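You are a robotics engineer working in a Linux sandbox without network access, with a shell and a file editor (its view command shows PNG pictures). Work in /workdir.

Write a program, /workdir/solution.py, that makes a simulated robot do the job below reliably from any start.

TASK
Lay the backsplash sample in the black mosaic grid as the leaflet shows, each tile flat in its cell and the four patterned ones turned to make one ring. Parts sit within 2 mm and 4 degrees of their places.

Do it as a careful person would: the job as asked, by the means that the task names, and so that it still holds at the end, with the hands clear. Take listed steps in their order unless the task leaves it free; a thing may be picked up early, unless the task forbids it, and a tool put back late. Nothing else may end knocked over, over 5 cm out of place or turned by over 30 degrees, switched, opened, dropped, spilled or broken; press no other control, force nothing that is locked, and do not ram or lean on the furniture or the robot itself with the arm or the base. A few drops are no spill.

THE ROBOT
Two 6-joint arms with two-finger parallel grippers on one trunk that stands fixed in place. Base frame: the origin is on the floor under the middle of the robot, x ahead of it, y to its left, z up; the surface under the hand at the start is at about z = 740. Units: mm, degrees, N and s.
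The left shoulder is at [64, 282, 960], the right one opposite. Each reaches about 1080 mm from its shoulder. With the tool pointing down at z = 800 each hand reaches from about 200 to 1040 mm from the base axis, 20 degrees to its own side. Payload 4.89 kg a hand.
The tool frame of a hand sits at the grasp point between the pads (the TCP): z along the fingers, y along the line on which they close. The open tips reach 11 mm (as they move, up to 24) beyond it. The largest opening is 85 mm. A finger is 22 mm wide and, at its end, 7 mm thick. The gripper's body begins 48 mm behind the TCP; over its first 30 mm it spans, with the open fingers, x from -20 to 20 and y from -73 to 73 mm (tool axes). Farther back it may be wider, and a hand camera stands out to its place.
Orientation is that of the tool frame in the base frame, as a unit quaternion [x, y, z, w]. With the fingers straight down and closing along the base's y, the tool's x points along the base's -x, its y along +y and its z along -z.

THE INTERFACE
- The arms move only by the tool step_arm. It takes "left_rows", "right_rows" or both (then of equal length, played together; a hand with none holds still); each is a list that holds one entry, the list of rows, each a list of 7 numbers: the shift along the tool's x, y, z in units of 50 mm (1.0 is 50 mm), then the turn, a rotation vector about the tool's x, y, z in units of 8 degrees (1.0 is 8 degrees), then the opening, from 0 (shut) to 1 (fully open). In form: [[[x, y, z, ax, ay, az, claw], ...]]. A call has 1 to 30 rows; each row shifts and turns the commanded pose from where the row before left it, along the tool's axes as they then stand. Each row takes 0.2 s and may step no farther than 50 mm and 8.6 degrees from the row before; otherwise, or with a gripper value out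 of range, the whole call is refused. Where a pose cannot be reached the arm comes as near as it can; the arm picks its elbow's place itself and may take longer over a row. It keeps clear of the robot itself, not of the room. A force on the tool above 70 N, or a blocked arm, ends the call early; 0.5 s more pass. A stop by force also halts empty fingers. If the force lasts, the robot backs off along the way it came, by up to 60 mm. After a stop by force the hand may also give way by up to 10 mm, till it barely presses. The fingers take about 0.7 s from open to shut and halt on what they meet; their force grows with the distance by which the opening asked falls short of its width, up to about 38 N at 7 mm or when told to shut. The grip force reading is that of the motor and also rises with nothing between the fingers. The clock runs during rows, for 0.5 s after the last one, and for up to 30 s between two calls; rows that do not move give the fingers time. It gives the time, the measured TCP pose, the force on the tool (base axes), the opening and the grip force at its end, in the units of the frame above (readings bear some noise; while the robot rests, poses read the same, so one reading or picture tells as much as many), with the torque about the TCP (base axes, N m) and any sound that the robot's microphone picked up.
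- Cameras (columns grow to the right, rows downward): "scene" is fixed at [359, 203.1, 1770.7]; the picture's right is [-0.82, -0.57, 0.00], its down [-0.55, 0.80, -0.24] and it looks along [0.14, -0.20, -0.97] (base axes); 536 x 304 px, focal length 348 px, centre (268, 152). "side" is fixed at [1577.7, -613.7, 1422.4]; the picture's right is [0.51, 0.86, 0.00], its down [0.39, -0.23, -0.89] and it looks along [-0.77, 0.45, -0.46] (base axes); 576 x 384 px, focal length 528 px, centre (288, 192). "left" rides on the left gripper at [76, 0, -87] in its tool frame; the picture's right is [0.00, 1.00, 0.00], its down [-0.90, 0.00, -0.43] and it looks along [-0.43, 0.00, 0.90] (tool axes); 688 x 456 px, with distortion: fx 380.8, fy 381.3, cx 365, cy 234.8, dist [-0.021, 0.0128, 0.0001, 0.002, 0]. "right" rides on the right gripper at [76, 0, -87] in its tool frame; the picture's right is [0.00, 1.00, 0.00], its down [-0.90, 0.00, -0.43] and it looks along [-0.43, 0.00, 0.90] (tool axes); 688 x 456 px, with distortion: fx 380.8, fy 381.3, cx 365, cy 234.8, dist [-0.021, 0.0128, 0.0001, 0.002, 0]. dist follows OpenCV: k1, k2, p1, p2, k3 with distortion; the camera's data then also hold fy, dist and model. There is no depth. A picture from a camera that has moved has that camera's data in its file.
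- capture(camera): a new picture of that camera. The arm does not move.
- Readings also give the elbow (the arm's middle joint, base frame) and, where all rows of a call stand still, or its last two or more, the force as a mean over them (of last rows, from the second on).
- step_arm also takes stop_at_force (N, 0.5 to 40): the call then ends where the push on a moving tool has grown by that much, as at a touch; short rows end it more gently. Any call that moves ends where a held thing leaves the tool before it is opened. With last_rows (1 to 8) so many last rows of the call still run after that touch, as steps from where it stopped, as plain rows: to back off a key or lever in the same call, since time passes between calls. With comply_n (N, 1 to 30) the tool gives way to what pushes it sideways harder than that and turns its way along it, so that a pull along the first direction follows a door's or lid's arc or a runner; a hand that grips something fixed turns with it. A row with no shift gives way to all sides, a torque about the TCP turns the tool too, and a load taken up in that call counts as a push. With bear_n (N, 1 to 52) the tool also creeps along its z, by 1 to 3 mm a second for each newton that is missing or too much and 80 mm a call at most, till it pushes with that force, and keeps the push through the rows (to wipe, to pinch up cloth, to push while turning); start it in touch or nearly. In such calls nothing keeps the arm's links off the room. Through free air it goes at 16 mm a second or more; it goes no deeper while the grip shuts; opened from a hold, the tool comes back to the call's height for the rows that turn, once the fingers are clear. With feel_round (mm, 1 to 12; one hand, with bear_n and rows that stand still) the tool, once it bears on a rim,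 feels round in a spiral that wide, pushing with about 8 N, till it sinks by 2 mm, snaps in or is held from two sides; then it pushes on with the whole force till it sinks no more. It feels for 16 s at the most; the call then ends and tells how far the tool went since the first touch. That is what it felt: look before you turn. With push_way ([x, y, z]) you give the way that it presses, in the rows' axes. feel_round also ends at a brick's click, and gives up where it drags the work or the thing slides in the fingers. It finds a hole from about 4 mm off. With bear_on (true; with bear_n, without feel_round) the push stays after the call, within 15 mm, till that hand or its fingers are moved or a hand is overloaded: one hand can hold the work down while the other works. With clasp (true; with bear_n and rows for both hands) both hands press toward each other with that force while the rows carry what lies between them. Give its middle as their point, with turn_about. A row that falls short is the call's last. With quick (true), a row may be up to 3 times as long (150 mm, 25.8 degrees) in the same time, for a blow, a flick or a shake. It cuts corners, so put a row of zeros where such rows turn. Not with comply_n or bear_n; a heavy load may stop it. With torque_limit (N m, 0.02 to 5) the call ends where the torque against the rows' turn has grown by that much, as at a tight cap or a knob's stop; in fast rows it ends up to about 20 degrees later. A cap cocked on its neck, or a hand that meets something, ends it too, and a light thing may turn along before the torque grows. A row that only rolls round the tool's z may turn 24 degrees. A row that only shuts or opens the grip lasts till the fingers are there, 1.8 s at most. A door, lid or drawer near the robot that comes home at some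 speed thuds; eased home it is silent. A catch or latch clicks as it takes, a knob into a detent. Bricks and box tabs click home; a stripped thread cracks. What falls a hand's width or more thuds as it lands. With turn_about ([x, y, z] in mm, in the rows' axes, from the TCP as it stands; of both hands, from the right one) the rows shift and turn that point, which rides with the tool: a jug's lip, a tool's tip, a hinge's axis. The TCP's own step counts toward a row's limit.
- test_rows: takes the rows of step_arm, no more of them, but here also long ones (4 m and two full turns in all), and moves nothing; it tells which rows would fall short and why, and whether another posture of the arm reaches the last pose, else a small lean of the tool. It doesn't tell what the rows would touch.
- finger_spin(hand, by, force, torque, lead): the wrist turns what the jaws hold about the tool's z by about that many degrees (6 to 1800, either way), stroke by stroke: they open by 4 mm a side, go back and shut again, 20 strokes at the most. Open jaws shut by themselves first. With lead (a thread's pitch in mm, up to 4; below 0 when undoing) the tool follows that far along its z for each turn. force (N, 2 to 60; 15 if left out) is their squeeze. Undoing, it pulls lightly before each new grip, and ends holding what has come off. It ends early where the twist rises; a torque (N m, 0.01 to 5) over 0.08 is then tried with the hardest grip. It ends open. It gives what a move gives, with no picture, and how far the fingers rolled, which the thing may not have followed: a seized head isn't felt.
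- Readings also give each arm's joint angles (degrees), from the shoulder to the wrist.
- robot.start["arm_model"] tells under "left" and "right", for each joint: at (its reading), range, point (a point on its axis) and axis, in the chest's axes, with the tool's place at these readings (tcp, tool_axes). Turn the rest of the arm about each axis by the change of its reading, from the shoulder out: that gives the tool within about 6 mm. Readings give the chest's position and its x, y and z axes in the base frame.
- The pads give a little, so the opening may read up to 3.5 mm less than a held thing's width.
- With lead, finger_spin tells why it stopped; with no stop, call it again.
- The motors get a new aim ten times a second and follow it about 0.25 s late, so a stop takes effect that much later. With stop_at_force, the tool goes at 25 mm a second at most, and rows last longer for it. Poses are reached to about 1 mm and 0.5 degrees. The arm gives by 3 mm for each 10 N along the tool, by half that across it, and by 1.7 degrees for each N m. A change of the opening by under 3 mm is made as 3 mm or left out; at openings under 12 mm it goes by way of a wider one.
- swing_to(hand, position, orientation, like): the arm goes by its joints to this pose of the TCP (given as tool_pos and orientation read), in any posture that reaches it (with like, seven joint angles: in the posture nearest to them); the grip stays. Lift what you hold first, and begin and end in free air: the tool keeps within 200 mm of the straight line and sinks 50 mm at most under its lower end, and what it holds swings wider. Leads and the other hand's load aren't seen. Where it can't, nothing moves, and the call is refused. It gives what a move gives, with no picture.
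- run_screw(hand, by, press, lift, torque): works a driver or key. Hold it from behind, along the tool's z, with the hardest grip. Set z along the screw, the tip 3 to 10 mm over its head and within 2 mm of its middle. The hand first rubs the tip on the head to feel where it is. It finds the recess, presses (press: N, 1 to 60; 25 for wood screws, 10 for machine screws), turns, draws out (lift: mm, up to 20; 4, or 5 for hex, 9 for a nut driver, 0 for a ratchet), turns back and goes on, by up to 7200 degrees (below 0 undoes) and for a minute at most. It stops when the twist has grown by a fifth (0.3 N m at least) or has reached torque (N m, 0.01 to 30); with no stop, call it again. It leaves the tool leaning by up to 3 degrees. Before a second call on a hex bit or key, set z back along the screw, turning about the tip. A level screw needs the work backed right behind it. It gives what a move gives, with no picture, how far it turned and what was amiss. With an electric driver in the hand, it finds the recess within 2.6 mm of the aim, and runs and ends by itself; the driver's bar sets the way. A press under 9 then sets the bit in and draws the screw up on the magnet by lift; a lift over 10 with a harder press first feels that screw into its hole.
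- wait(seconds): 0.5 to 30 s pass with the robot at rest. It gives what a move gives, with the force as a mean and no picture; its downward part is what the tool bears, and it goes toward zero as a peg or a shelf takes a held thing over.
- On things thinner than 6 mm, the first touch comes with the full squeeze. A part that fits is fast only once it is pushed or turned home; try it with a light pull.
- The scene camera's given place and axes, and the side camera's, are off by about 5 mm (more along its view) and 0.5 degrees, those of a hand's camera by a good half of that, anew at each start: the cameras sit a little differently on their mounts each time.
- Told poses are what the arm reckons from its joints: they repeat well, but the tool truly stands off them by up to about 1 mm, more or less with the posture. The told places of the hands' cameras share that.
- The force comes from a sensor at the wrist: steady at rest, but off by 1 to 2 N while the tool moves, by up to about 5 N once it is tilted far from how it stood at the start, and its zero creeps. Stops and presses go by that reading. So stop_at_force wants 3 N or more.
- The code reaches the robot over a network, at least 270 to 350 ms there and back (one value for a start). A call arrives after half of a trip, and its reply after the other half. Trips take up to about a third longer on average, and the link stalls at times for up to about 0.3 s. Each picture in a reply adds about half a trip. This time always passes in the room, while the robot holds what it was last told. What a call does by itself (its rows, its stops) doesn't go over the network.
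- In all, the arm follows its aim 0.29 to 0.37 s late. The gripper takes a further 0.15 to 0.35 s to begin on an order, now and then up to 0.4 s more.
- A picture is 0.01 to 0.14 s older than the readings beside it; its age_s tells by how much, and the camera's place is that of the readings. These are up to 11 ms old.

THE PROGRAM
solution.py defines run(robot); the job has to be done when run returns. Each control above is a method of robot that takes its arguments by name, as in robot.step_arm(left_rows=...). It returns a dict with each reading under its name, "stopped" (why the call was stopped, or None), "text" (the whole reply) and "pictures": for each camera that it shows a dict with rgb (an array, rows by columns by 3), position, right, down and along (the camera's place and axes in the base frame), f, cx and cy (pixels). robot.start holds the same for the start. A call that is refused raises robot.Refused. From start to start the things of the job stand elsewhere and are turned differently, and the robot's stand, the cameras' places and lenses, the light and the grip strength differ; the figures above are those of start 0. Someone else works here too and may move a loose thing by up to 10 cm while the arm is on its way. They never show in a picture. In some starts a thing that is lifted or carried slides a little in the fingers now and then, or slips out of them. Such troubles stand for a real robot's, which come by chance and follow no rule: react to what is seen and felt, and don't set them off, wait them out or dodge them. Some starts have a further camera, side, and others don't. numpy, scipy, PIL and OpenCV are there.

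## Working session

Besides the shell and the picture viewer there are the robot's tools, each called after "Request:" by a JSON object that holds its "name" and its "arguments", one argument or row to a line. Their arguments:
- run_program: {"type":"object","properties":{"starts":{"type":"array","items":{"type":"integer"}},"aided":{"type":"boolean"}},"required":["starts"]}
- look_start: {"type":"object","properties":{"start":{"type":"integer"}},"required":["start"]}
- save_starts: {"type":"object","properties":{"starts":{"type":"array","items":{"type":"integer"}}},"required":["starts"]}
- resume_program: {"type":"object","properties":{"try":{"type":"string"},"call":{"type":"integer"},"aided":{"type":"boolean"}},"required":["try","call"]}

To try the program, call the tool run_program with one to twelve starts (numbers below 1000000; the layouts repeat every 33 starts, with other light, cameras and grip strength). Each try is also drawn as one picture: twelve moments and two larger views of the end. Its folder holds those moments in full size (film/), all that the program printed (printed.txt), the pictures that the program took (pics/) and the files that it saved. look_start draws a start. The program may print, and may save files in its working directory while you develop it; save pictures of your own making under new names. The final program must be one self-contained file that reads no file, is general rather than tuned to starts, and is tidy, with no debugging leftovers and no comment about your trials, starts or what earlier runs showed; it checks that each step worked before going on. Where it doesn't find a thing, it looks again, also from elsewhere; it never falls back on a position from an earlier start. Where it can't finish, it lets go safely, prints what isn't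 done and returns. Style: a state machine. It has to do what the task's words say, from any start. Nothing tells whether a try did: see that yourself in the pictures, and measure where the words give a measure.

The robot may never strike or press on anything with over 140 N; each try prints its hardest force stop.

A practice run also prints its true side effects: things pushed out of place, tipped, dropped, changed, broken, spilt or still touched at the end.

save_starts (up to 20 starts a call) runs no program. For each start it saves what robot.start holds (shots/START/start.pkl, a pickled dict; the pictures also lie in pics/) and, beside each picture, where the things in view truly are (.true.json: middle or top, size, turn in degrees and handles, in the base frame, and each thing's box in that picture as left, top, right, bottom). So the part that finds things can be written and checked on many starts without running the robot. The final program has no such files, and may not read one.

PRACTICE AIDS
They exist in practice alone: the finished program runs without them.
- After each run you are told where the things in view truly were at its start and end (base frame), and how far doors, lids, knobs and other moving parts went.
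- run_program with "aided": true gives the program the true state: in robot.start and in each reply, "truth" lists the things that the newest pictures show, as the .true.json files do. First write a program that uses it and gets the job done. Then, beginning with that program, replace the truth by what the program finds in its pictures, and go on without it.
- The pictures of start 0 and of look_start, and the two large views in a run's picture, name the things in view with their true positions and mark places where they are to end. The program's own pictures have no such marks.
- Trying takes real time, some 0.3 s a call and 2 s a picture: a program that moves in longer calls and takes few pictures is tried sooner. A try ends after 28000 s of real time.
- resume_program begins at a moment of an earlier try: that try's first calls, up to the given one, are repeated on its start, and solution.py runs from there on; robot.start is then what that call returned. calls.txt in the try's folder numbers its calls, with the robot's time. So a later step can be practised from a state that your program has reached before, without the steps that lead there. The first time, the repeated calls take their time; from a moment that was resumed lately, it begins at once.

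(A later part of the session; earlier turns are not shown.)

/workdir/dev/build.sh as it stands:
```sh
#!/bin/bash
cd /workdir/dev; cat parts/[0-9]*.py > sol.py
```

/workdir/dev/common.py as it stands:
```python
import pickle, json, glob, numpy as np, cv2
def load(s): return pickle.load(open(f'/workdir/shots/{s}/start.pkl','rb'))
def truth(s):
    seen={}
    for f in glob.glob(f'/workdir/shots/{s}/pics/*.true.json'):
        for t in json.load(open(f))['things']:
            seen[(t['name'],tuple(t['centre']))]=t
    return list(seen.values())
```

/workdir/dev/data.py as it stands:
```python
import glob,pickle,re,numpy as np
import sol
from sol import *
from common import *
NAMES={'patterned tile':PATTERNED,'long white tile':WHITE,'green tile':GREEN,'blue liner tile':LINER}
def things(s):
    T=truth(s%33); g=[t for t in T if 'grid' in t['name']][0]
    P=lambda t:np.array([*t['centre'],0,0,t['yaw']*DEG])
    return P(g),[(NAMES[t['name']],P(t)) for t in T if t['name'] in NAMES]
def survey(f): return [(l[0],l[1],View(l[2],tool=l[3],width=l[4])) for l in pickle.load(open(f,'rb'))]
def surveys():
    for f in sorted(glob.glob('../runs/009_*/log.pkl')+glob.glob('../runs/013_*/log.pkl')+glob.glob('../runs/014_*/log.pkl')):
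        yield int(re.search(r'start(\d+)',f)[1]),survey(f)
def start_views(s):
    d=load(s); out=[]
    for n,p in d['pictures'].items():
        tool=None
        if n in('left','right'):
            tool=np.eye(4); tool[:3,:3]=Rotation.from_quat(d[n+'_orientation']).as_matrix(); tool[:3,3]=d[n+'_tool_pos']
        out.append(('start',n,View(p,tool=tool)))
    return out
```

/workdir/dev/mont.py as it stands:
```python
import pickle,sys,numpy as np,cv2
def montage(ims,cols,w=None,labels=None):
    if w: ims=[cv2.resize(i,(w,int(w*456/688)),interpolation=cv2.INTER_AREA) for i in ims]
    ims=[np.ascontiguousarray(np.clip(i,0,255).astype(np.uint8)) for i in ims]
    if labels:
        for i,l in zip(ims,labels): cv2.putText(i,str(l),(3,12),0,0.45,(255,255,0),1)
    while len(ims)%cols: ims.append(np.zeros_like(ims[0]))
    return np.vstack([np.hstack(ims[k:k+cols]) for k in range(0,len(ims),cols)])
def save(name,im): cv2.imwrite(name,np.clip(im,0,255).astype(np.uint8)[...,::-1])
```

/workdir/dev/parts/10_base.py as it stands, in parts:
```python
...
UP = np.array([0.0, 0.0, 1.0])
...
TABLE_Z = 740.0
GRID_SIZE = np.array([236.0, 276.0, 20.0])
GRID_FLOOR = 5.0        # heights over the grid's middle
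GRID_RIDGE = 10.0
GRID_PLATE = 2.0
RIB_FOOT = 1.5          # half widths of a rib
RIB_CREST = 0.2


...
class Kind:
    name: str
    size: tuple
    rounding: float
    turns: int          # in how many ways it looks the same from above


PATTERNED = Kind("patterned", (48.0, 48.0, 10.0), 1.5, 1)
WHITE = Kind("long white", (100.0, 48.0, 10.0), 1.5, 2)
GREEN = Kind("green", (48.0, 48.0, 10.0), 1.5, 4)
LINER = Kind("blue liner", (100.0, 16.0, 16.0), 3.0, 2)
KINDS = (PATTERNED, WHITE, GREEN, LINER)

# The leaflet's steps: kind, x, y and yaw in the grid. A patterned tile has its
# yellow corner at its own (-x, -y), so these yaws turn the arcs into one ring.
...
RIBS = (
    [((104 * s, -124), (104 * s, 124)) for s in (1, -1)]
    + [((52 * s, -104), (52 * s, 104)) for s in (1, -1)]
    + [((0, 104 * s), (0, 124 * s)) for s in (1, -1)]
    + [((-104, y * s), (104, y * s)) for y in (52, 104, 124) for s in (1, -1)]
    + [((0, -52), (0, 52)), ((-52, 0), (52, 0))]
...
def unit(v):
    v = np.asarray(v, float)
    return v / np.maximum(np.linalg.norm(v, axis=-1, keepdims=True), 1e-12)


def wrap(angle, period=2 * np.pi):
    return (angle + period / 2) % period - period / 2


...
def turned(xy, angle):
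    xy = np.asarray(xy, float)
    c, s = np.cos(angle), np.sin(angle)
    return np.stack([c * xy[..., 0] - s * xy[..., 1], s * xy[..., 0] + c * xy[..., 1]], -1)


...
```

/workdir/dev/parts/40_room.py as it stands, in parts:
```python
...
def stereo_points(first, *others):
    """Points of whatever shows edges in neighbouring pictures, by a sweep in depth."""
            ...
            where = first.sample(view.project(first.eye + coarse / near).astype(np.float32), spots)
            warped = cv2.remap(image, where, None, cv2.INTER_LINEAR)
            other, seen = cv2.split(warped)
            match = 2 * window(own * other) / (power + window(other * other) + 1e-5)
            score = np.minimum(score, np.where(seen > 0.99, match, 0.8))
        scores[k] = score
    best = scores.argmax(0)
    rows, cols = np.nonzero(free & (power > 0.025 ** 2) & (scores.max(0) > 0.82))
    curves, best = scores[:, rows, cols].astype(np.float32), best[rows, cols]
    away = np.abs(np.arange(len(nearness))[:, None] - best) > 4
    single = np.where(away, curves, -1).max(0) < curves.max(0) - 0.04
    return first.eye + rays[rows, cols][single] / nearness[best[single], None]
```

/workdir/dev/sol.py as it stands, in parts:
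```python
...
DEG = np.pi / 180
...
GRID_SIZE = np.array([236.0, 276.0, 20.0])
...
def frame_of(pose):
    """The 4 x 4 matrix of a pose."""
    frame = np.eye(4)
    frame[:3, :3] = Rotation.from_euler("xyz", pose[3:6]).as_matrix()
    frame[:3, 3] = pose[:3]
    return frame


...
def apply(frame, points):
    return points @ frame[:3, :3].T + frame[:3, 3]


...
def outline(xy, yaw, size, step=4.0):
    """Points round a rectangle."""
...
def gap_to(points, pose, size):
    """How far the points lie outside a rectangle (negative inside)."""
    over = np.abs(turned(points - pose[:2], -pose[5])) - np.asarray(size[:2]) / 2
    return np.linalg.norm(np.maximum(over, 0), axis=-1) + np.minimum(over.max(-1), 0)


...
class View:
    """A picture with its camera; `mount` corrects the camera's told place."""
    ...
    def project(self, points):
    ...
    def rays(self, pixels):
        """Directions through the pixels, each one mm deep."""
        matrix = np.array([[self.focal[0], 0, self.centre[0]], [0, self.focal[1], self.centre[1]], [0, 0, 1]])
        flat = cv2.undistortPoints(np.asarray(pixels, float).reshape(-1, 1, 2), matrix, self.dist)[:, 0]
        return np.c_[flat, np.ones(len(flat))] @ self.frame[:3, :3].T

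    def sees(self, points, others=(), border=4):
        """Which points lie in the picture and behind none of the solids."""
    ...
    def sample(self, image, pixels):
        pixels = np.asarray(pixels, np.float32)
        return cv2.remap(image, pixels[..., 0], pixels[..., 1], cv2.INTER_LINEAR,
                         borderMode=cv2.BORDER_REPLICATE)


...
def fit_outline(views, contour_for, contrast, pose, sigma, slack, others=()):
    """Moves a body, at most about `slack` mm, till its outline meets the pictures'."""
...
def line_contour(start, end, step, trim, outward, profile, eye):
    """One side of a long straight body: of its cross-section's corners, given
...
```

View /workdir/dev/a.png

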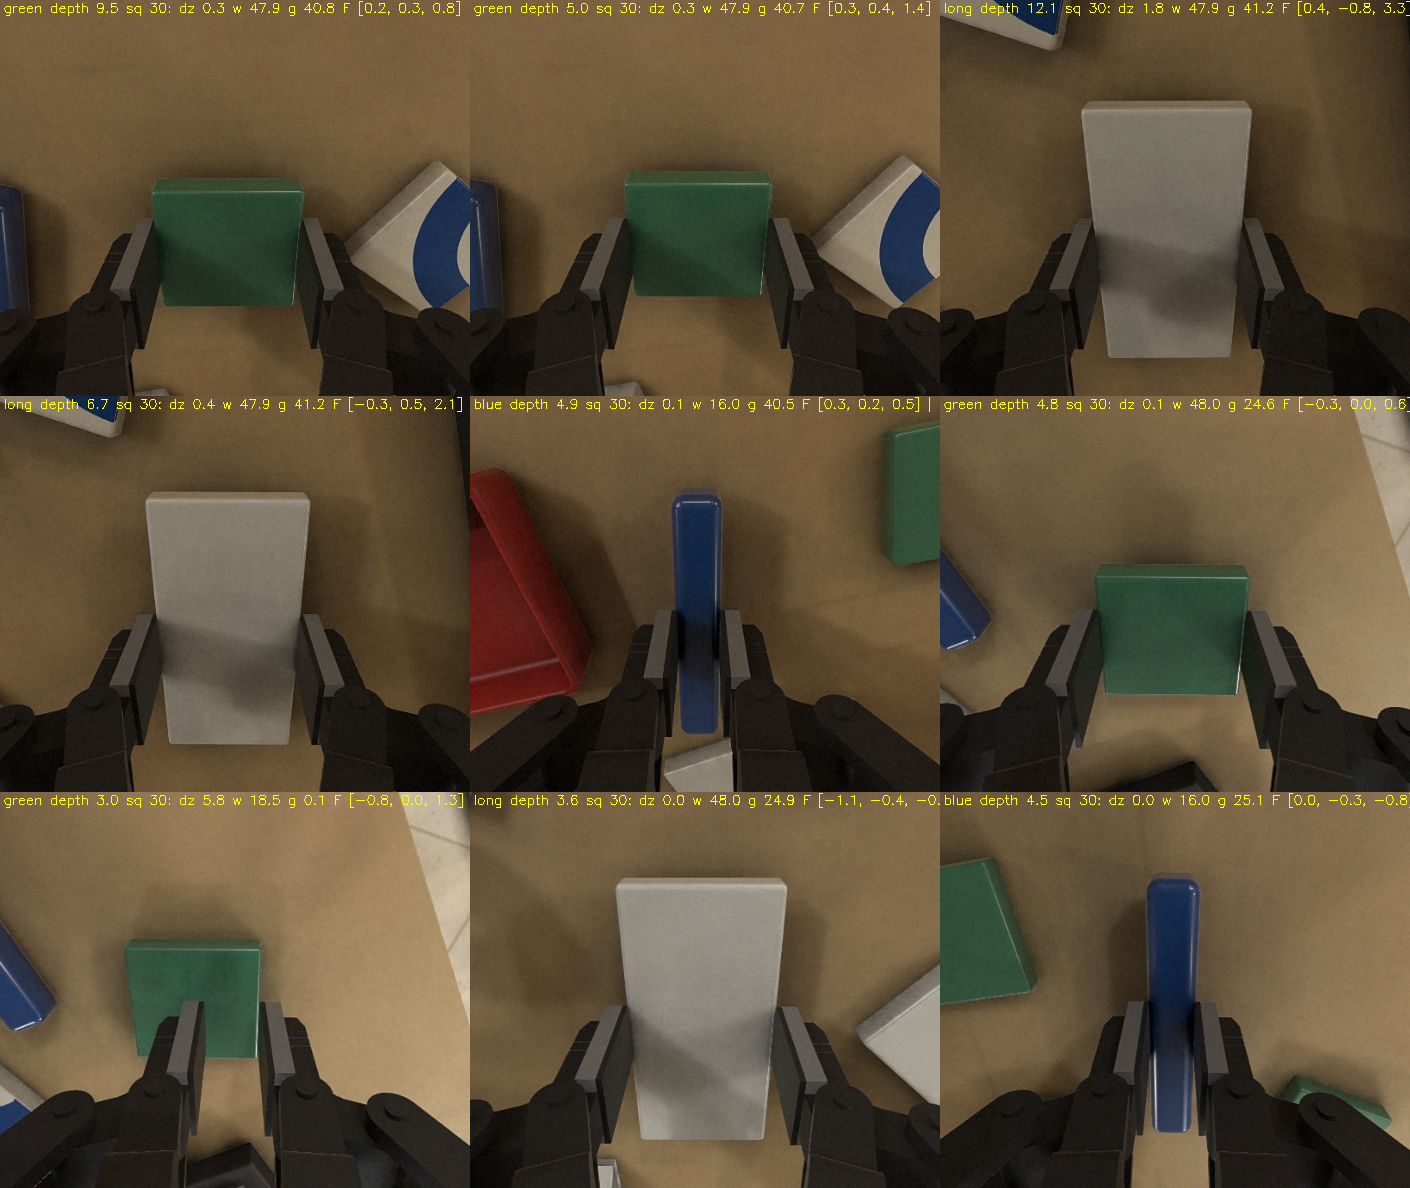

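```bash
cd /workdir/dev; python3 - <<'E'
from data import *
from mont import *
log=pickle.load(open('../runs/006_start30/log.pkl','rb'))
print([l[0] for l in log])
for tag,p,T,pos,q in log:
    if tag=='near pat':
        v=View(p); t=min([t for t in T if 'patt' in t['name']],key=lambda t:np.linalg.norm(np.array(t['centre'][:2])-pos[:2]))
        F=frame_of([*t['centre'],0,0,t['yaw']*DEG]); g=np.arange(-36,36,.125); X,Y=np.meshgrid(g,g)
        im=v.sample(v.rgb,v.project(apply(F,np.dstack([X,Y,X*0+5]))))
        im[::80]=0; im[:,::80]=0
        save('a.png',im*1.4)
# gaps between things in the layouts
G=[]
for s in range(33):
    g,T=things(s); B=[(g,GRID_SIZE)]+[(p,k.size) for k,p in T]
    m=[min(gap_to(outline(p,p[5],z,1),q,w).min() for j,(q,w) in enumerate(B) if j!=i) for i,(p,z) in enumerate(B)]
    G.append((s,round(min(m)),*g[:2].astype(int),int(g[5]/DEG)))
print([tuple(map(int,g)) for g in G])
E
```

```text
['scene', 'grid 0 950', 'grid 90 950', 'grid -90 950', 'grid 150 950', 'grid 0 850', 'grid 90 850', 'grid 45 820', 'grid -90 850', 'hover pat', 'at pat', 'grip pat', 'over pat', 'near pat', 'touch pat', 'open pat', 'up pat', 'hover long', 'at long', 'grip long', 'over long', 'near long', 'touch long', 'open long', 'up long', 'hover green', 'at green', 'grip green', 'over green', 'near green', 'touch green', 'open green', 'up green', 'hover blue', 'at blue', 'grip blue', 'over blue', 'near blue', 'touch blue', 'open blue', 'up blue']
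[(0, 16, 594, 42, 0), (1, 21, 827, -29, -86), (2, 19, 730, -4, -47), (3, 18, 791, -27, 94), (4, 16, 825, -27, -95), (5, 18, 746, -19, -44), (6, 17, 861, -41, -89), (7, 13, 578, 60, 0), (8, 19, 567, 59, 2), (9, 16, 879, -37, -91), (10, 16, 840, -14, -89), (11, 14, 734, -13, -45), (12, 19, 810, -28, -90), (13, 16, 570, 75, -5), (14, 16, 812, -15, -92), (15, 17, 869, -22, -89), (16, 17, 588, 87, -1), (17, 16, 628, 10, 0), (18, 17, 828, -42, -90), (19, 14, 578, 60, 0), (20, 17, 747, 3, -40), (21, 18, 628, 10, 0), (22, 21, 793, -23, -90), (23, 13, 810, -28, -90), (24, 16, 631, 40, 174), (25, 16, 827, -20, -88), (26, 18, 810, -28, -90), (27, 15, 578, -40, 0), (28, 16, 628, 10, 0), (29, 19, 820, -29, -87), (30, 15, 698, -36, -45), (31, 16, 860, -28, -90), (32, 15, 890, -43, -90)]
```

View /workdir/dev/a.png

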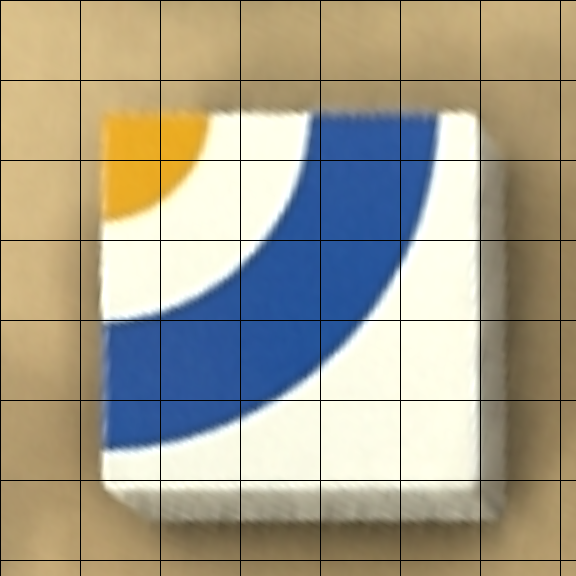

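```bash
cd /workdir/dev; python3 - <<'E'
import re
s=open('parts/10_base.py').read()
s=s.replace("""GRID_FLOOR = 5.0        # heights over the grid's middle
GRID_RIDGE = 10.0
GRID_PLATE = 2.0
RIB_FOOT = 1.5          # half widths of a rib
RIB_CREST = 0.2
""","""GRID_FLOOR = 5.0        # heights over the grid's middle
GRID_RIDGE = 9.0
GRID_PLATE = 2.0
RIB_FOOT = 1.55         # half widths of a rib
RIB_CREST = 0.4
""")
open('parts/10_base.py','w').write(s)
E
cat > parts/30_find.py <<'E'
def tile_contour(kind, eye):
    a, b, c = np.array(kind.size) / 2
    r = kind.rounding
    profile = [(r * np.cos(t) - r, s * (c - r + r * np.sin(t)))
               for s in (1, -1) for t in np.linspace(0, np.pi / 2, 7)]
    corners = [(a, b), (-a, b), (-a, -b), (a, -b), (a, b)]
    parts = []
    for start, end in zip(corners, corners[1:]):
        side = np.cross(unit(np.subtract([*end, 0], [*start, 0])), UP)
        step = min(2.5, np.linalg.norm(np.subtract(end, start)) / 12)
        parts.append(line_contour(start, end, step, r + 1.5, side, profile, eye))
    return tuple(np.vstack(p) for p in zip(*parts))


def colour_change(inner, outer, _points):
    level = (inner + outer).mean(1, keepdims=True) / 2 + 10
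    change = (outer - inner) / level
    light = change.mean(-1)
    tint = np.linalg.norm(change - light[..., None], axis=-1)
    return np.hypot(light / 0.12, tint / 0.05)


def fit_tile(views, kind, pose, sigma, slack, others=()):
    return fit_outline(views, lambda eye: tile_contour(kind, eye), colour_change, pose, sigma, slack, others)


def fit_grid(views, pose, slack, others=()):
    sigma = np.array([slack, slack, 0.3, 0.1 * DEG, 0.1 * DEG, slack / 150])
    level = [pose[0], pose[1], GRID_Z, 0, 0, pose[5]]
    return fit_outline(views, grid_contour, dark_to_light, level, sigma, slack, others)


def bench_colour(view, grid):
    """The colour of the bench round the grid in this picture, if enough of it shows."""
    ring = np.vstack([outline(grid, grid[5], GRID_SIZE[:2] + more) for more in (40, 80, 120)])
    ring = np.c_[ring, np.full(len(ring), TABLE_Z)]
    ring = ring[view.sees(ring)]
    if len(ring) < 300:
        return None
    colours = view.sample(view.rgb, view.project(ring)[None])[0]
    tan = colours[:, 2] < 0.8 * colours[:, 0]
    return np.median(colours[tan], 0) if tan.mean() > 0.4 else None


def ramp(values, zero, one):
    return np.clip((values - zero) / (one - zero), 0, 1).astype(np.float32)


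class Chart:
    """A picture redrawn as seen from straight above, true for things at height z."""

    def __init__(self, view, z, low, high, pitch, hidden=None, reach=1500.0):
        self.pitch, self.low = pitch, np.asarray(low, float)
        axes = [np.arange(a, b, pitch) for a, b in zip(low, high)]
        self.xy = np.stack(np.meshgrid(*axes, indexing="ij"), -1)
        points = np.dstack([self.xy, np.full(self.xy.shape[:2], z)])
        self.seen = view.sees(points, border=2) & (np.linalg.norm(points - view.eye, axis=-1) < reach)
        if hidden:
            self.seen &= ~hidden(view.eye, points)
        blur = max(0.5, 0.35 * pitch * view.focal[0] / (view.eye[2] - z))
        self.rgb = view.sample(cv2.GaussianBlur(view.rgb, (0, 0), blur), view.project(points))

    def shades(self, bench):
        """How much each spot looks like each colour, judged against the bench's."""
        logs = np.log(self.rgb + 8) - np.log(bench + 8)
        greener, bluer = logs[..., 1] - logs[..., 0] - 0.14, logs[..., 2] - logs[..., 0] - 0.39
        light = logs.mean(-1)
        shades = {
            "white": ramp(np.hypot(2 * greener, bluer), 0.3, 0.15) * ramp(light, 0.05, 0.25),
            "green": ramp(np.minimum(greener - 0.55 * bluer, greener), 0.04, 0.16) * ramp(light, -1.0, -0.7),
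            "blue": ramp(np.minimum(bluer - greener, bluer), 0.05, 0.22) * ramp(light, -1.2, -0.9),
            "yellow": ramp(bluer, -0.55, -0.9),
            "bench": ramp(np.hypot(2 * (greener + 0.14), bluer + 0.39), 0.26, 0.14) * ramp(light, -0.9, -0.6),
        }
        return {name: shade * self.seen for name, shade in shades.items()}

    def match(self, layers, stencil, radius, period, step):
        """For each spot, the best score of a stencil laid on it, and its yaw."""
        half = np.arange(-int(radius / self.pitch), int(radius / self.pitch) + 1) * self.pitch
        around = np.stack(np.meshgrid(half, half, indexing="ij"), -1)
        yaws = np.arange(0, period, step)
        scores = np.array([sum(cv2.filter2D(layers[name], -1, weights.astype(np.float32),
                                            borderType=cv2.BORDER_CONSTANT)
                               for name, weights in stencil(turned(around, -yaw)).items()) for yaw in yaws])
        return scores.max(0), yaws[scores.argmax(0)]


def evenly(weights):
    return weights / weights.sum()


def grid_stencil(xy):
    inside = -gap_to(xy, np.zeros(6), GRID_SIZE)
    rib = np.full(inside.shape, np.inf)
    for start, end in RIBS:
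        middle, size = np.add(start, end) / 2, np.abs(np.subtract(end, start))
        rib = np.minimum(rib, gap_to(xy - middle, np.zeros(6), size))
    frame = (inside > 2) & (inside < 14)
    lines = ramp(rib, 5, 1) * (inside > 18)
    light = ((rib > 7) & (inside > 18), (inside < -4) & (inside > -16))
    return {"light": (evenly(light[0]) + evenly(light[1]) - evenly(frame) - evenly(lines)) / 2}


def find_grid(view, low, high):
    """The most grid-like place in a picture: its score and pose."""
    chart = Chart(view, GRID_Z + GRID_FLOOR, low, high, 4.0)
    logs = np.log(chart.rgb.mean(-1) + 8)
    seen = chart.seen.astype(np.float32)
    around = cv2.GaussianBlur(logs * seen, (0, 0), 3) / (cv2.GaussianBlur(seen, (0, 0), 3) + 1e-3)
    light = np.clip((logs - around) / 0.15, -1, 1) * seen
    scores, yaws = chart.match({"light": light}, grid_stencil, 204, np.pi, 2.5 * DEG)
    best = np.unravel_index(scores.argmax(), scores.shape)
    return scores[best], np.array([*chart.xy[best], GRID_Z, 0, 0, yaws[best]])


def tile_stencil(kind, xy):
    gap = gap_to(xy, np.zeros(6), kind.size)
    inside = ramp(gap, 1, -4)
    wide = 4.0 if kind is LINER else 0.0
    rim = evenly(ramp(gap - wide, 0, 5) * ramp(gap - wide, 11, 8))
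    if kind is not PATTERNED:
        return {kind.colour: evenly(inside) - rim}
    radius = np.linalg.norm(xy + np.array(kind.size[:2]) / 2, axis=-1)
    arc = np.abs(radius - ARC_RADIUS) - ARC_WIDTH / 2
    white = evenly(inside * ramp(np.minimum(arc, radius - DOT_RADIUS), -1, 2))
    blue, yellow = evenly(inside * ramp(arc, 1, -2)), evenly(inside * ramp(radius - DOT_RADIUS, 1, -2))
    return {"white": 0.45 * white - 0.2 * blue - 0.3 * rim, "blue": 0.45 * blue - 0.3 * white - 0.3 * rim,
            "yellow": 0.2 * yellow}


def spot_tiles(chart, bench, least=0.45):
    """Rough places of the tiles in a chart, the clearest first: score, kind, x, y, yaw."""
    shades, found = chart.shades(bench), []
    for kind in KINDS:
        scores, yaws = chart.match(shades, lambda xy: tile_stencil(kind, xy), np.hypot(*kind.size[:2]) / 2 + 12,
                                   2 * np.pi / kind.turns, (5 if kind.size[0] > 60 else 7.5) * DEG)
        peaks = (scores > least) & (scores == ndimage.maximum_filter(scores, int(30 / chart.pitch)))
        found += [(score, kind, np.array([*xy, TABLE_Z + kind.size[2] / 2, 0, 0, yaw]))
                  for score, xy, yaw in zip(scores[peaks], chart.xy[peaks], yaws[peaks])]
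    kept = []
    for score, kind, pose in sorted(found, key=lambda f: -f[0]):
        core = outline(pose, pose[5], np.array(kind.size[:2]) / 2)
        if all(gap_to(core, other, k.size).min() > 0 for _, k, other in kept):
            kept.append((score, kind, pose))
    return kept


E
python3 - <<'E'
s=open('/workdir/dev/parts/10_base.py').read()
s=s.replace("GRID_FLOOR = 5.0 ","GRID_Z = TABLE_Z + GRID_SIZE[2] / 2\nGRID_FLOOR = 5.0 ")
s=s.replace("""    name: str
""","""    name: str
    colour: str
""")
s=s.replace('Kind("patterned", ','Kind("patterned", "white", ').replace('Kind("long white", ','Kind("long white", "white", ').replace('Kind("green", ','Kind("green", "green", ').replace('Kind("blue liner", ','Kind("blue liner", "blue", ')
s=s.replace("KINDS = (PATTERNED, WHITE, GREEN, LINER)\n","KINDS = (PATTERNED, WHITE, GREEN, LINER)\nDOT_RADIUS, ARC_RADIUS, ARC_WIDTH = 13.7, 34.8, 16.4    # the pattern, from its yellow corner\n")
open('/workdir/dev/parts/10_base.py','w').write(s)
E
./build.sh; cat > t_det.py <<'E'
from data import *
import time
np.set_printoptions(precision=2,suppress=True,linewidth=200)
for s,V in list(surveys())[:6]:
    g,T=things(s); out=[]
    for tag,side,v in V:
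        if tag.endswith(' 1') or tag.endswith(' 2'): continue
        t=time.time(); sc,p=find_grid(v,(250,-450),(1150,450)); t1=time.time()-t
        b=bench_colour(v,g); line=f'{s} {tag} {side} grid {sc:.2f} {np.linalg.norm(p[:2]-g[:2]):.0f} {wrap(p[5]-g[5],np.pi)/DEG:.0f} {t1:.1f}s'
        if b is not None:
            t=time.time(); D=spot_tiles(Chart(v,750,(150,-550),(1200,550),2.5),b); t1=time.time()-t; ok=[];bad=[]
            for sc,k,p in D:
                e=min((np.linalg.norm(p[:2]-q[:2]),abs(wrap(p[5]-q[5],2*np.pi/k.turns))/DEG) for kk,q in T if kk is k)
                (ok if e[0]<20 else bad).append((sc,*e) if e[0]<20 else (k.name[:4],round(float(sc),2),*p[:2].astype(int).tolist()))
            ok=np.array(ok).reshape(-1,3)
            if len(ok): line+=f' | {t1:.1f}s n {len(ok)} min {ok[:,0].min():.2f} med {np.median(ok[:,0]):.2f} err {ok[:,1].max():.0f} {ok[:,2].max():.0f} {bad}'
        print(line)
E
python3 t_det.py
```

```text
33 high -9 0 left grid 1.09 0 0 1.2s | 1.8s n 12 min 0.64 med 0.97 err 13 4 [('blue', 0.95, 850, 202), ('long', 0.66, 932, 500), ('long', 0.63, 282, 500), ('long', 0.58, 832, 435), ('long', 0.55, 497, 525), ('long', 0.54, 297, 380), ('long', 0.54, 257, -202), ('long', 0.53, 765, -375), ('long', 0.53, 717, 285), ('long', 0.52, 977, 355), ('long', 0.51, 380, 500), ('long', 0.5, 572, 297), ('long', 0.48, 635, 502), ('long', 0.46, 785, 355)]
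33 high -9 0 right grid 1.14 9 0 1.1s | 2.0s n 12 min 0.75 med 0.97 err 12 4 [('long', 0.72, 712, 282), ('blue', 0.58, 635, 275), ('long', 0.55, 622, -527), ('long', 0.53, 972, -505), ('long', 0.53, 555, 272), ('long', 0.47, 257, -502)]
33 high 27 0 left grid 0.63 0 -2 1.3s | 2.1s n 7 min 0.64 med 0.94 err 6 3 [('blue', 0.93, 842, 200), ('long', 0.57, 940, 502), ('long', 0.57, 1175, 395), ('long', 0.55, 715, 285), ('long', 0.48, 1147, 280), ('long', 0.46, 787, 357), ('long', 0.46, 647, 352), ('long', 0.46, 1015, 282)]
33 high 27 0 right grid 0.67 9 -2 1.1s | 1.9s n 7 min 0.90 med 0.97 err 10 6 [('blue', 0.99, 857, 205), ('long', 0.59, 1175, 497), ('long', 0.53, 650, -527), ('long', 0.49, 1060, 357), ('long', 0.48, 1110, 277), ('long', 0.47, 987, 355), ('long', 0.45, 1175, 345)]
33 scene scene grid 1.18 9 0 1.4s | 2.0s n 15 min 0.81 med 0.96 err 11 4 [('blue', 0.93, 847, 195), ('long', 0.65, 707, 282), ('long', 0.64, 197, 210), ('long', 0.62, 197, 332), ('long', 0.57, 195, 100), ('blue', 0.57, 467, 302), ('blue', 0.56, 160, 402), ('long', 0.54, 567, 302), ('long', 0.53, 1175, 387), ('long', 0.53, 197, 502), ('long', 0.53, 385, 537), ('long', 0.52, 997, 290), ('long', 0.52, 1172, 505), ('long', 0.5, 427, 285), ('long', 0.48, 1175, 297), ('long', 0.48, 785, 502), ('long', 0.47, 317, 335), ('long', 0.47, 317, 412), ('long', 0.46, 657, 387), ('long', 0.45, 312, 520)]
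33 mid -270 right grid 0.77 4 0 1.2s | 2.1s n 7 min 0.84 med 0.97 err 7 4 [('long', 0.71, 190, -62), ('long', 0.63, 192, 207), ('long', 0.52, 690, -205), ('long', 0.49, 647, -422)]
33 mid 0 right grid 1.39 4 0 1.4s | 2.1s n 10 min 0.62 med 0.95 err 9 34 [('blue', 0.99, 850, 200), ('long', 0.63, 555, 315), ('long', 0.55, 1000, -282), ('blue', 0.47, 487, 315), ('long', 0.46, 512, -190)]
33 mid 300 right grid 0.49 9 0 1.2s | 1.8s n 7 min 0.94 med 0.98 err 6 3 [('blue', 0.99, 852, 202), ('long', 0.76, 695, 295), ('long', 0.57, 1002, 290), ('long', 0.51, 1150, -357), ('long', 0.5, 797, -197), ('long', 0.48, 1095, 275), ('long', 0.47, 1175, 300)]
35 high -9 0 left grid 0.92 6 -0 1.2s | 1.8s n 10 min 0.87 med 0.97 err 7 3 [('blue', 0.66, 945, 137), ('blue', 0.61, 995, 500), ('long', 0.56, 820, 255), ('long', 0.52, 910, 332), ('long', 0.49, 970, 197), ('long', 0.47, 352, 170), ('long', 0.46, 257, -232), ('long', 0.45, 282, 525)]
35 high -9 0 right grid 0.88 6 -0 1.2s | 2.0s n 14 min 0.91 med 0.97 err 12 5 [('blue', 0.98, 955, -160), ('long', 0.52, 427, 232), ('long', 0.47, 282, -527), ('long', 0.46, 357, 2)]
35 high 27 0 left grid 1.25 4 -0 1.5s | 2.0s n 10 min 0.83 med 0.94 err 7 2 [('blue', 0.95, 957, -152), ('blue', 0.76, 990, 505), ('blue', 0.7, 1080, 512), ('blue', 0.68, 1077, 132), ('blue', 0.67, 947, 137), ('blue', 0.63, 1002, 452), ('long', 0.59, 1067, 337), ('long', 0.58, 1150, -12), ('long', 0.57, 740, -350), ('long', 0.56, 1012, 72), ('long', 0.56, 820, 255), ('long', 0.56, 622, -237), ('long', 0.55, 1175, 315), ('long', 0.54, 912, 332), ('long', 0.5, 622, 500), ('long', 0.49, 1175, 110), ('long', 0.46, 1155, 237), ('long', 0.45, 895, 152), ('long', 0.45, 1102, 152)]
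35 high 27 0 right grid 1.31 6 -0 1.2s | 2.1s n 9 min 0.58 med 0.95 err 19 27 [('blue', 0.98, 957, -162), ('blue', 0.9, 1077, 205), ('blue', 0.89, 947, 152), ('long', 0.73, 1175, 500), ('blue', 0.65, 1057, 25), ('long', 0.62, 890, 152), ('long', 0.62, 1157, 2), ('long', 0.58, 822, 202), ('long', 0.57, 1175, -155), ('long', 0.57, 1137, 402), ('long', 0.55, 622, -500), ('long', 0.53, 992, 67), ('long', 0.52, 870, 300), ('long', 0.5, 1092, 127), ('long', 0.5, 980, 410), ('blue', 0.48, 1165, 127), ('long', 0.47, 1177, 287)]
35 scene scene grid 1.19 4 -0 1.3s | 2.0s n 15 min 0.86 med 0.96 err 8 4 [('blue', 0.93, 962, -152), ('long', 0.67, 1127, 5), ('long', 0.62, 200, -277), ('blue', 0.61, 1192, 485), ('blue', 0.61, 930, 150), ('long', 0.58, 400, -5), ('long', 0.58, 1175, -140), ('long', 0.54, 205, 497), ('long', 0.54, 1017, 95), ('long', 0.53, 930, 525), ('long', 0.52, 1162, 77), ('long', 0.51, 710, 525), ('long', 0.5, 910, 415), ('long', 0.49, 890, 155), ('long', 0.48, 202, 87), ('long', 0.47, 857, 317)]
35 mid -270 left grid 1.20 2 -0 1.2s | 1.7s n 8 min 0.96 med 0.98 err 4 4 [('long', 0.54, 892, 155), ('long', 0.53, 515, -295), ('long', 0.48, 410, 217)]
35 mid 0 right grid 1.46 2 -0 1.1s | 1.8s n 13 min 0.71 med 0.98 err 9 5 [('blue', 0.88, 940, 152), ('long', 0.63, 890, 155), ('long', 0.57, 992, 85), ('blue', 0.57, 1055, 27), ('long', 0.54, 565, -185), ('long', 0.52, 795, -430), ('blue', 0.49, 902, 275), ('long', 0.47, 705, -430), ('long', 0.46, 880, 232)]
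35 mid 300 right grid 0.80 7 -0 1.1s | 2.0s n 6 min 0.84 med 0.98 err 6 2 [('blue', 0.98, 960, -160), ('blue', 0.7, 937, 152), ('long', 0.63, 992, 102), ('long', 0.59, 912, 120), ('blue', 0.59, 1037, 222), ('long', 0.59, 1175, -147), ('long', 0.51, 905, -527), ('long', 0.51, 785, -415), ('long', 0.49, 802, -502), ('long', 0.49, 1065, 220)]
40 high -9 0 left grid 1.36 4 0 1.5s | 2.0s n 12 min 0.81 med 0.97 err 6 7 [('blue', 0.98, 882, 60), ('long', 0.65, 952, 515), ('long', 0.57, 850, 452), ('long', 0.56, 407, 537), ('long', 0.55, 310, 497), ('long', 0.53, 257, -197), ('long', 0.53, 767, -375), ('long', 0.53, 765, 340), ('long', 0.52, 317, 417), ('blue', 0.51, 527, 375), ('long', 0.49, 645, 502), ('long', 0.49, 582, 327), ('blue', 0.48, 470, 330), ('long', 0.46, 995, 267)]
40 high -9 0 right grid 1.30 4 0 1.1s | 1.9s n 11 min 0.95 med 0.98 err 8 3 [('long', 0.73, 715, 295), ('blue', 0.59, 645, 292), ('long', 0.55, 995, -487), ('long', 0.52, 622, -527), ('long', 0.52, 280, -527), ('long', 0.47, 257, -272)]
40 high 27 0 left grid 0.59 4 0 1.2s | 2.0s n 8 min 0.61 med 0.89 err 12 3 [('blue', 0.98, 882, 60), ('long', 0.58, 955, 525), ('long', 0.55, 1175, 395), ('long', 0.52, 622, -197), ('long', 0.52, 767, 340), ('long', 0.51, 1175, 305), ('long', 0.51, 1147, -527), ('long', 0.47, 655, 525), ('long', 0.46, 1010, 282), ('long', 0.46, 1097, 415)]
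40 high 27 0 right grid 0.63 8 0 1.2s | 1.9s n 8 min 0.93 med 0.96 err 8 2 [('blue', 0.99, 892, 62), ('long', 0.6, 1175, 497), ('long', 0.54, 1007, 290), ('long', 0.53, 625, -502), ('long', 0.47, 1100, 275), ('long', 0.46, 1175, 300), ('long', 0.45, 1147, -527)]
40 scene scene grid 1.18 13 0 1.2s | 1.8s n 15 min 0.82 med 0.96 err 15 3 [('blue', 0.94, 897, 70), ('long', 0.81, 200, 120), ('long', 0.7, 715, 315), ('long', 0.7, 200, 300), ('long', 0.68, 200, 390), ('blue', 0.64, 155, 437), ('long', 0.57, 1175, 500), ('long', 0.57, 735, 520), ('long', 0.56, 202, 485), ('blue', 0.56, 155, -342), ('long', 0.54, 565, 340), ('long', 0.52, 202, -245), ('long', 0.5, 225, -527), ('long', 0.5, 435, 332), ('long', 0.49, 1175, 312), ('long', 0.49, 987, 312), ('long', 0.49, 317, 465), ('long', 0.48, 707, 397), ('long', 0.47, 1172, -195), ('blue', 0.46, 475, 347), ('long', 0.45, 1100, 525)]
40 mid -270 right grid 0.84 7 0 1.2s | 1.8s n 7 min 0.94 med 0.98 err 6 3 [('long', 0.79, 195, -57), ('long', 0.77, 195, 200), ('long', 0.57, 222, -455), ('long', 0.53, 645, -392), ('long', 0.53, 680, -202), ('long', 0.45, 195, -265)]
40 mid 0 right grid 1.44 4 0 1.2s | 1.8s n 10 min 0.61 med 0.99 err 17 8 [('blue', 0.99, 885, 62), ('blue', 0.66, 482, 347), ('long', 0.61, 457, 325), ('long', 0.61, 715, 305), ('long', 0.53, 990, -245), ('long', 0.51, 507, -182), ('long', 0.48, 657, -382)]
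40 mid 300 right grid 0.58 10 0 1.1s | 1.7s n 7 min 0.96 med 0.98 err 5 6 [('blue', 0.99, 890, 62), ('long', 0.73, 707, 310), ('long', 0.63, 997, 292), ('long', 0.6, 1175, 497), ('long', 0.53, 1175, 300), ('long', 0.53, 1150, -337), ('long', 0.52, 800, -172), ('long', 0.48, 1087, 275), ('patt', 0.46, 645, 295)]
41 high -9 0 left grid 1.27 1 0 1.0s | 1.6s n 12 min 0.50 med 0.97 err 5 3 [('blue', 0.57, 827, 12), ('long', 0.55, 972, 467), ('long', 0.54, 332, 350), ('long', 0.54, 767, -370), ('long', 0.53, 257, -197), ('long', 0.52, 605, 275), ('long', 0.52, 747, 265), ('long', 0.51, 322, 460), ('blue', 0.47, 545, 322), ('long', 0.46, 420, 462)]
41 high -9 0 right grid 1.21 9 0 1.0s | 2.1s n 12 min 0.89 med 0.98 err 13 6 [('long', 0.62, 745, 287), ('long', 0.6, 575, 265), ('blue', 0.55, 657, 245), ('blue', 0.54, 827, -22), ('long', 0.54, 622, -527), ('long', 0.53, 972, -507), ('long', 0.5, 257, -502), ('long', 0.47, 470, 247)]
41 high 27 0 left grid 0.55 3 0 1.3s | 2.0s n 6 min 0.88 med 0.95 err 8 3 [('blue', 0.98, 825, -2), ('long', 0.61, 625, 310), ('long', 0.57, 990, 480), ('long', 0.56, 1175, 395), ('long', 0.53, 745, 267), ('long', 0.52, 622, -197), ('long', 0.49, 1150, 280), ('long', 0.49, 1147, -527), ('long', 0.45, 1017, 285), ('long', 0.45, 1095, 397)]
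41 high 27 0 right grid 0.59 9 0 1.2s | 2.0s n 7 min 0.94 med 0.96 err 14 3 [('blue', 0.98, 830, -10), ('long', 0.68, 735, 260), ('long', 0.59, 1175, 497), ('long', 0.53, 622, -502), ('long', 0.53, 1005, 282), ('long', 0.5, 1175, 287), ('long', 0.48, 652, -192), ('long', 0.47, 1092, 262)]
41 scene scene grid 1.15 8 0 1.4s | 1.9s n 15 min 0.91 med 0.97 err 8 3 [('blue', 0.93, 832, 0), ('long', 0.77, 200, 57), ('long', 0.71, 200, 375), ('long', 0.69, 200, 155), ('long', 0.69, 725, 280), ('blue', 0.66, 485, 292), ('long', 0.58, 355, 535), ('long', 0.57, 730, 360), ('long', 0.56, 1150, 525), ('long', 0.56, 585, 292), ('long', 0.55, 1072, 525), ('long', 0.54, 982, 305), ('long', 0.54, 225, -527), ('long', 0.52, 447, 272), ('long', 0.52, 1175, 305), ('blue', 0.51, 662, 342), ('long', 0.5, 200, -255), ('long', 0.48, 315, 400), ('long', 0.47, 955, -190), ('blue', 0.46, 515, 362), ('long', 0.45, 590, 525)]
41 mid -270 right grid 0.73 9 0 1.3s | 2.1s n 8 min 0.86 med 0.98 err 8 5 [('long', 0.78, 190, -60), ('long', 0.77, 190, 185), ('long', 0.56, 635, -400), ('long', 0.53, 645, -170)]
41 mid 0 right grid 1.40 6 0 1.3s | 2.1s n 7 min 0.53 med 0.98 err 12 3 [('blue', 0.79, 827, 2), ('blue', 0.78, 485, 290), ('long', 0.72, 752, 312), ('blue', 0.68, 512, 392), ('long', 0.62, 447, 265), ('long', 0.53, 977, -272), ('long', 0.51, 512, -180), ('long', 0.48, 440, 340), ('long', 0.47, 692, -392), ('long', 0.45, 517, 337)]
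41 mid 300 right grid 0.47 9 0 1.1s | 1.8s n 7 min 0.95 med 0.98 err 10 3 [('blue', 0.97, 832, -7), ('long', 0.69, 725, 267), ('long', 0.58, 1175, 497), ('long', 0.57, 995, 282), ('long', 0.56, 755, 460), ('long', 0.54, 1175, 292), ('long', 0.51, 805, -180), ('blue', 0.51, 650, 250), ('long', 0.49, 1087, 267), ('long', 0.48, 1147, -322)]
44 high -9 0 left grid 0.80 3 0 1.1s | 1.8s n 10 min 0.88 med 0.98 err 5 5 [('blue', 0.67, 997, 497), ('blue', 0.65, 937, 117), ('long', 0.59, 977, 57), ('long', 0.56, 972, 180), ('long', 0.54, 812, 242), ('long', 0.52, 872, 312), ('long', 0.47, 260, -232)]
44 high -9 0 right grid 0.89 6 0 1.1s | 2.4s n 15 min 0.57 med 0.98 err 19 32 [('long', 0.58, 992, 47), ('long', 0.53, 255, -502), ('long', 0.48, 430, 235), ('long', 0.47, 625, -527), ('long', 0.46, 282, 200)]
44 high 27 0 left grid 1.27 4 0 1.4s | 1.9s n 9 min 0.87 med 0.92 err 6 4 [('blue', 0.98, 1080, -222), ('blue', 0.73, 990, 502), ('blue', 0.66, 1062, 117), ('blue', 0.64, 935, 122), ('long', 0.61, 737, -347), ('blue', 0.58, 1080, 512), ('long', 0.57, 1147, -37), ('long', 0.57, 812, 242), ('blue', 0.56, 1002, 450), ('long', 0.55, 1055, 317), ('long', 0.55, 997, 55), ('long', 0.54, 907, 317), ('long', 0.51, 620, -237), ('long', 0.51, 1175, 280), ('patt', 0.48, 1175, 17), ('long', 0.47, 1175, 105), ('blue', 0.46, 1062, 442)]
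44 high 27 0 right grid 1.26 4 0 1.4s | 2.1s n 8 min 0.85 med 0.96 err 9 4 [('blue', 0.96, 1080, -230), ('blue', 0.94, 1067, 197), ('blue', 0.93, 937, 145), ('blue', 0.71, 1045, 12), ('long', 0.69, 1172, 497), ('blue', 0.65, 1170, 100), ('long', 0.63, 880, 145), ('long', 0.62, 1157, -7), ('long', 0.57, 812, 197), ('patt', 0.56, 1175, 385), ('long', 0.54, 1177, -150), ('patt', 0.53, 1175, 335), ('long', 0.53, 972, 65), ('long', 0.52, 862, 292), ('long', 0.5, 1085, 115), ('long', 0.5, 625, -500), ('blue', 0.49, 917, 270), ('long', 0.46, 975, 402)]
44 scene scene grid 1.10 6 0 1.3s | 1.9s n 15 min 0.92 med 0.97 err 6 5 [('blue', 0.94, 1075, -225), ('blue', 0.68, 915, 132), ('blue', 0.64, 157, 417), ('long', 0.63, 1110, -20), ('blue', 0.6, 1100, 60), ('blue', 0.59, 992, 155), ('long', 0.53, 382, 0), ('long', 0.52, 1002, 75), ('long', 0.51, 885, 347), ('long', 0.5, 1175, -150), ('long', 0.48, 875, 135), ('long', 0.47, 810, 242), ('long', 0.47, 1127, 112), ('long', 0.46, 1155, 47), ('blue', 0.46, 1027, 12)]
44 mid -270 left grid 1.23 4 0 1.3s | 2.1s n 9 min 0.59 med 0.98 err 12 38 [('long', 0.58, 882, 140), ('blue', 0.56, 937, 122), ('long', 0.54, 487, -322)]
44 mid 0 right grid 1.47 4 0 1.2s | 2.0s n 14 min 0.82 med 0.97 err 12 4 [('blue', 0.9, 932, 145), ('long', 0.64, 882, 147), ('blue', 0.62, 1047, 12), ('long', 0.6, 985, 77), ('long', 0.53, 805, -442), ('long', 0.48, 565, -190), ('long', 0.48, 925, 252), ('long', 0.47, 705, -445)]
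44 mid 300 right grid 0.80 4 0 1.2s | 1.9s n 6 min 0.96 med 0.98 err 6 4 [('blue', 0.97, 1080, -227), ('blue', 0.67, 925, 150), ('long', 0.65, 1065, 227), ('blue', 0.61, 1030, 212), ('long', 0.6, 1177, -145), ('long', 0.56, 905, 112), ('long', 0.53, 977, 65), ('long', 0.52, 1032, 130), ('long', 0.51, 802, -422), ('long', 0.5, 895, -527), ('long', 0.5, 812, -505), ('long', 0.48, 1105, -15)]
46 high -9 0 left grid 1.26 1 0 1.3s | 1.9s n 14 min 0.72 med 0.97 err 8 8 [('long', 0.65, 442, 525), ('long', 0.64, 965, 507), ('long', 0.54, 342, 515), ('long', 0.54, 255, -197), ('long', 0.53, 345, 407), ('long', 0.53, 765, -367), ('long', 0.51, 792, 330), ('blue', 0.5, 555, 365), ('long', 0.5, 587, 300), ('long', 0.49, 562, 530), ('long', 0.49, 872, 472), ('blue', 0.47, 495, 320)]
46 high -9 0 right grid 1.16 7 0 1.1s | 1.6s n 10 min 0.91 med 0.97 err 11 3 [('blue', 1.0, 822, -67), ('long', 0.74, 730, 300), ('blue', 0.62, 245, 170), ('blue', 0.58, 655, 300), ('long', 0.53, 620, -527), ('long', 0.53, 970, -507), ('long', 0.52, 257, -502)]
46 high 27 0 left grid 0.58 4 0 1.0s | 2.0s n 8 min 0.87 med 0.96 err 4 3 [('blue', 0.97, 825, -72), ('long', 0.58, 1012, 512), ('long', 0.54, 1175, 392), ('long', 0.53, 752, 292), ('long', 0.52, 625, 350), ('long', 0.51, 1150, 277), ('long', 0.5, 1147, -527), ('long', 0.47, 1017, 280), ('long', 0.47, 785, 525), ('long', 0.47, 842, 367), ('long', 0.45, 622, -202)]
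46 high 27 0 right grid 0.54 12 0 1.3s | 1.9s n 8 min 0.91 med 0.96 err 11 8 [('blue', 1.0, 817, -67), ('long', 0.59, 997, 297), ('long', 0.54, 1175, 500), ('long', 0.53, 622, -502), ('long', 0.52, 1175, 307), ('long', 0.48, 650, -180), ('long', 0.47, 1087, 282)]
46 scene scene grid 1.07 8 0 1.0s | 1.7s n 15 min 0.88 med 0.97 err 9 3 [('blue', 0.95, 817, -72), ('long', 0.81, 185, 132), ('long', 0.71, 182, 407), ('long', 0.68, 182, 315), ('long', 0.68, 717, 300), ('long', 0.56, 1175, 305), ('blue', 0.56, 475, 330), ('long', 0.54, 847, -180), ('long', 0.53, 567, 325), ('long', 0.52, 187, -475), ('long', 0.51, 185, -232), ('long', 0.5, 970, 305), ('long', 0.49, 437, 315), ('long', 0.48, 760, 505), ('long', 0.48, 317, 440), ('long', 0.45, 437, 420)]
46 mid -270 right grid 0.94 9 0 1.5s | 2.0s n 8 min 0.96 med 0.98 err 8 3 [('long', 0.76, 197, -35), ('long', 0.72, 197, 215), ('long', 0.56, 662, -327), ('long', 0.52, 682, -200), ('long', 0.48, 222, -432), ('long', 0.47, 535, -170)]
46 mid 0 right grid 1.49 5 0 1.1s | 1.9s n 10 min 0.52 med 0.96 err 17 7 [('blue', 0.85, 477, 352), ('long', 0.72, 430, 332), ('long', 0.7, 747, 342), ('long', 0.53, 980, -247), ('long', 0.52, 487, 392), ('long', 0.51, 512, -185), ('long', 0.48, 657, -367), ('long', 0.46, 695, 280)]
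46 mid 300 right grid 0.49 8 0 1.2s | 1.9s n 7 min 0.95 med 0.98 err 8 2 [('blue', 0.98, 817, -72), ('long', 0.73, 715, 305), ('long', 0.68, 727, 392), ('long', 0.6, 1160, 507), ('long', 0.59, 990, 295), ('long', 0.54, 1175, 305), ('long', 0.52, 790, -175), ('patt', 0.51, 647, 292), ('long', 0.51, 1147, -337), ('long', 0.47, 1080, 277)]
```

```bash
cd /workdir/dev
python3 - <<'E'
s=open('/workdir/dev/parts/40_room.py').read()
old=s[s.index("    curves, best = scores"):]
new='''    curves, best = scores[:, rows, cols].astype(np.float32), np.clip(best[rows, cols], 1, len(nearness) - 2)
    away = np.abs(np.arange(len(nearness))[:, None] - best) > 4
    single = np.where(away, curves, -1).max(0) < curves.max(0) - 0.04
    before, top, after = (curves[best + k, np.arange(len(best))] for k in (-1, 0, 1))
    step = best + np.clip(0.5 * (before - after) / np.minimum(before - 2 * top + after, -1e-3), -0.5, 0.5)
    near = np.interp(step, np.arange(len(nearness)), nearness)
    return (first.eye + rays[rows, cols] / near[:, None])[single]


'''
open('/workdir/dev/parts/40_room.py','w').write(s.replace(old,new))
E
./build.sh; mkdir -p cache; cat > mkst.py <<'E'
from data import *
import os
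for s,V in surveys():
    if os.path.exists(f'cache/st{s}.pkl'): continue
    P=[stereo_points(*[v[2] for v in V if v[0][:-2]==tag and v[1]==side]) for tag in ('high -9','high 27') for side in ('left','right')]
    pickle.dump(P,open(f'cache/st{s}.pkl','wb'))
E
time python3 mkst.py; python3 - <<'E'
from data import *
from mont import *
from scipy.spatial import cKDTree
lut=cv2.applyColorMap(np.arange(256,dtype=np.uint8),cv2.COLORMAP_JET)[:,0,::-1]
out=[]
for s in (33,35,41,44,50,61):
    P=np.vstack(pickle.load(open(f'cache/st{s}.pkl','rb'))); P=P[(P[:,2]>720)&(P[:,2]<1100)]
    n=cKDTree(P).query_ball_point(P,10,return_length=True); P=P[n>=15]
    P=P[np.argsort(P[:,2])]; im=np.zeros((600,600,3),np.uint8)
    r,c=((1350-P[:,0])/2).astype(int),((620-P[:,1])/2).astype(int); ok=(r>=0)&(r<600)&(c>=0)&(c<600)
    col=np.where((P[:,2]<768)[:,None],70,np.where((P[:,2]<780)[:,None],255,lut[np.clip((P[:,2]-780)/260*255,0,255).astype(int)]))
    im[r[ok],c[ok]]=col[ok]; out.append(im)
save('a.png',montage(out,3,None,(33,35,41,44,50,61)))
E
```

```text
real	3m57.043s
user	4m28.201s
sys	0m28.854s
```

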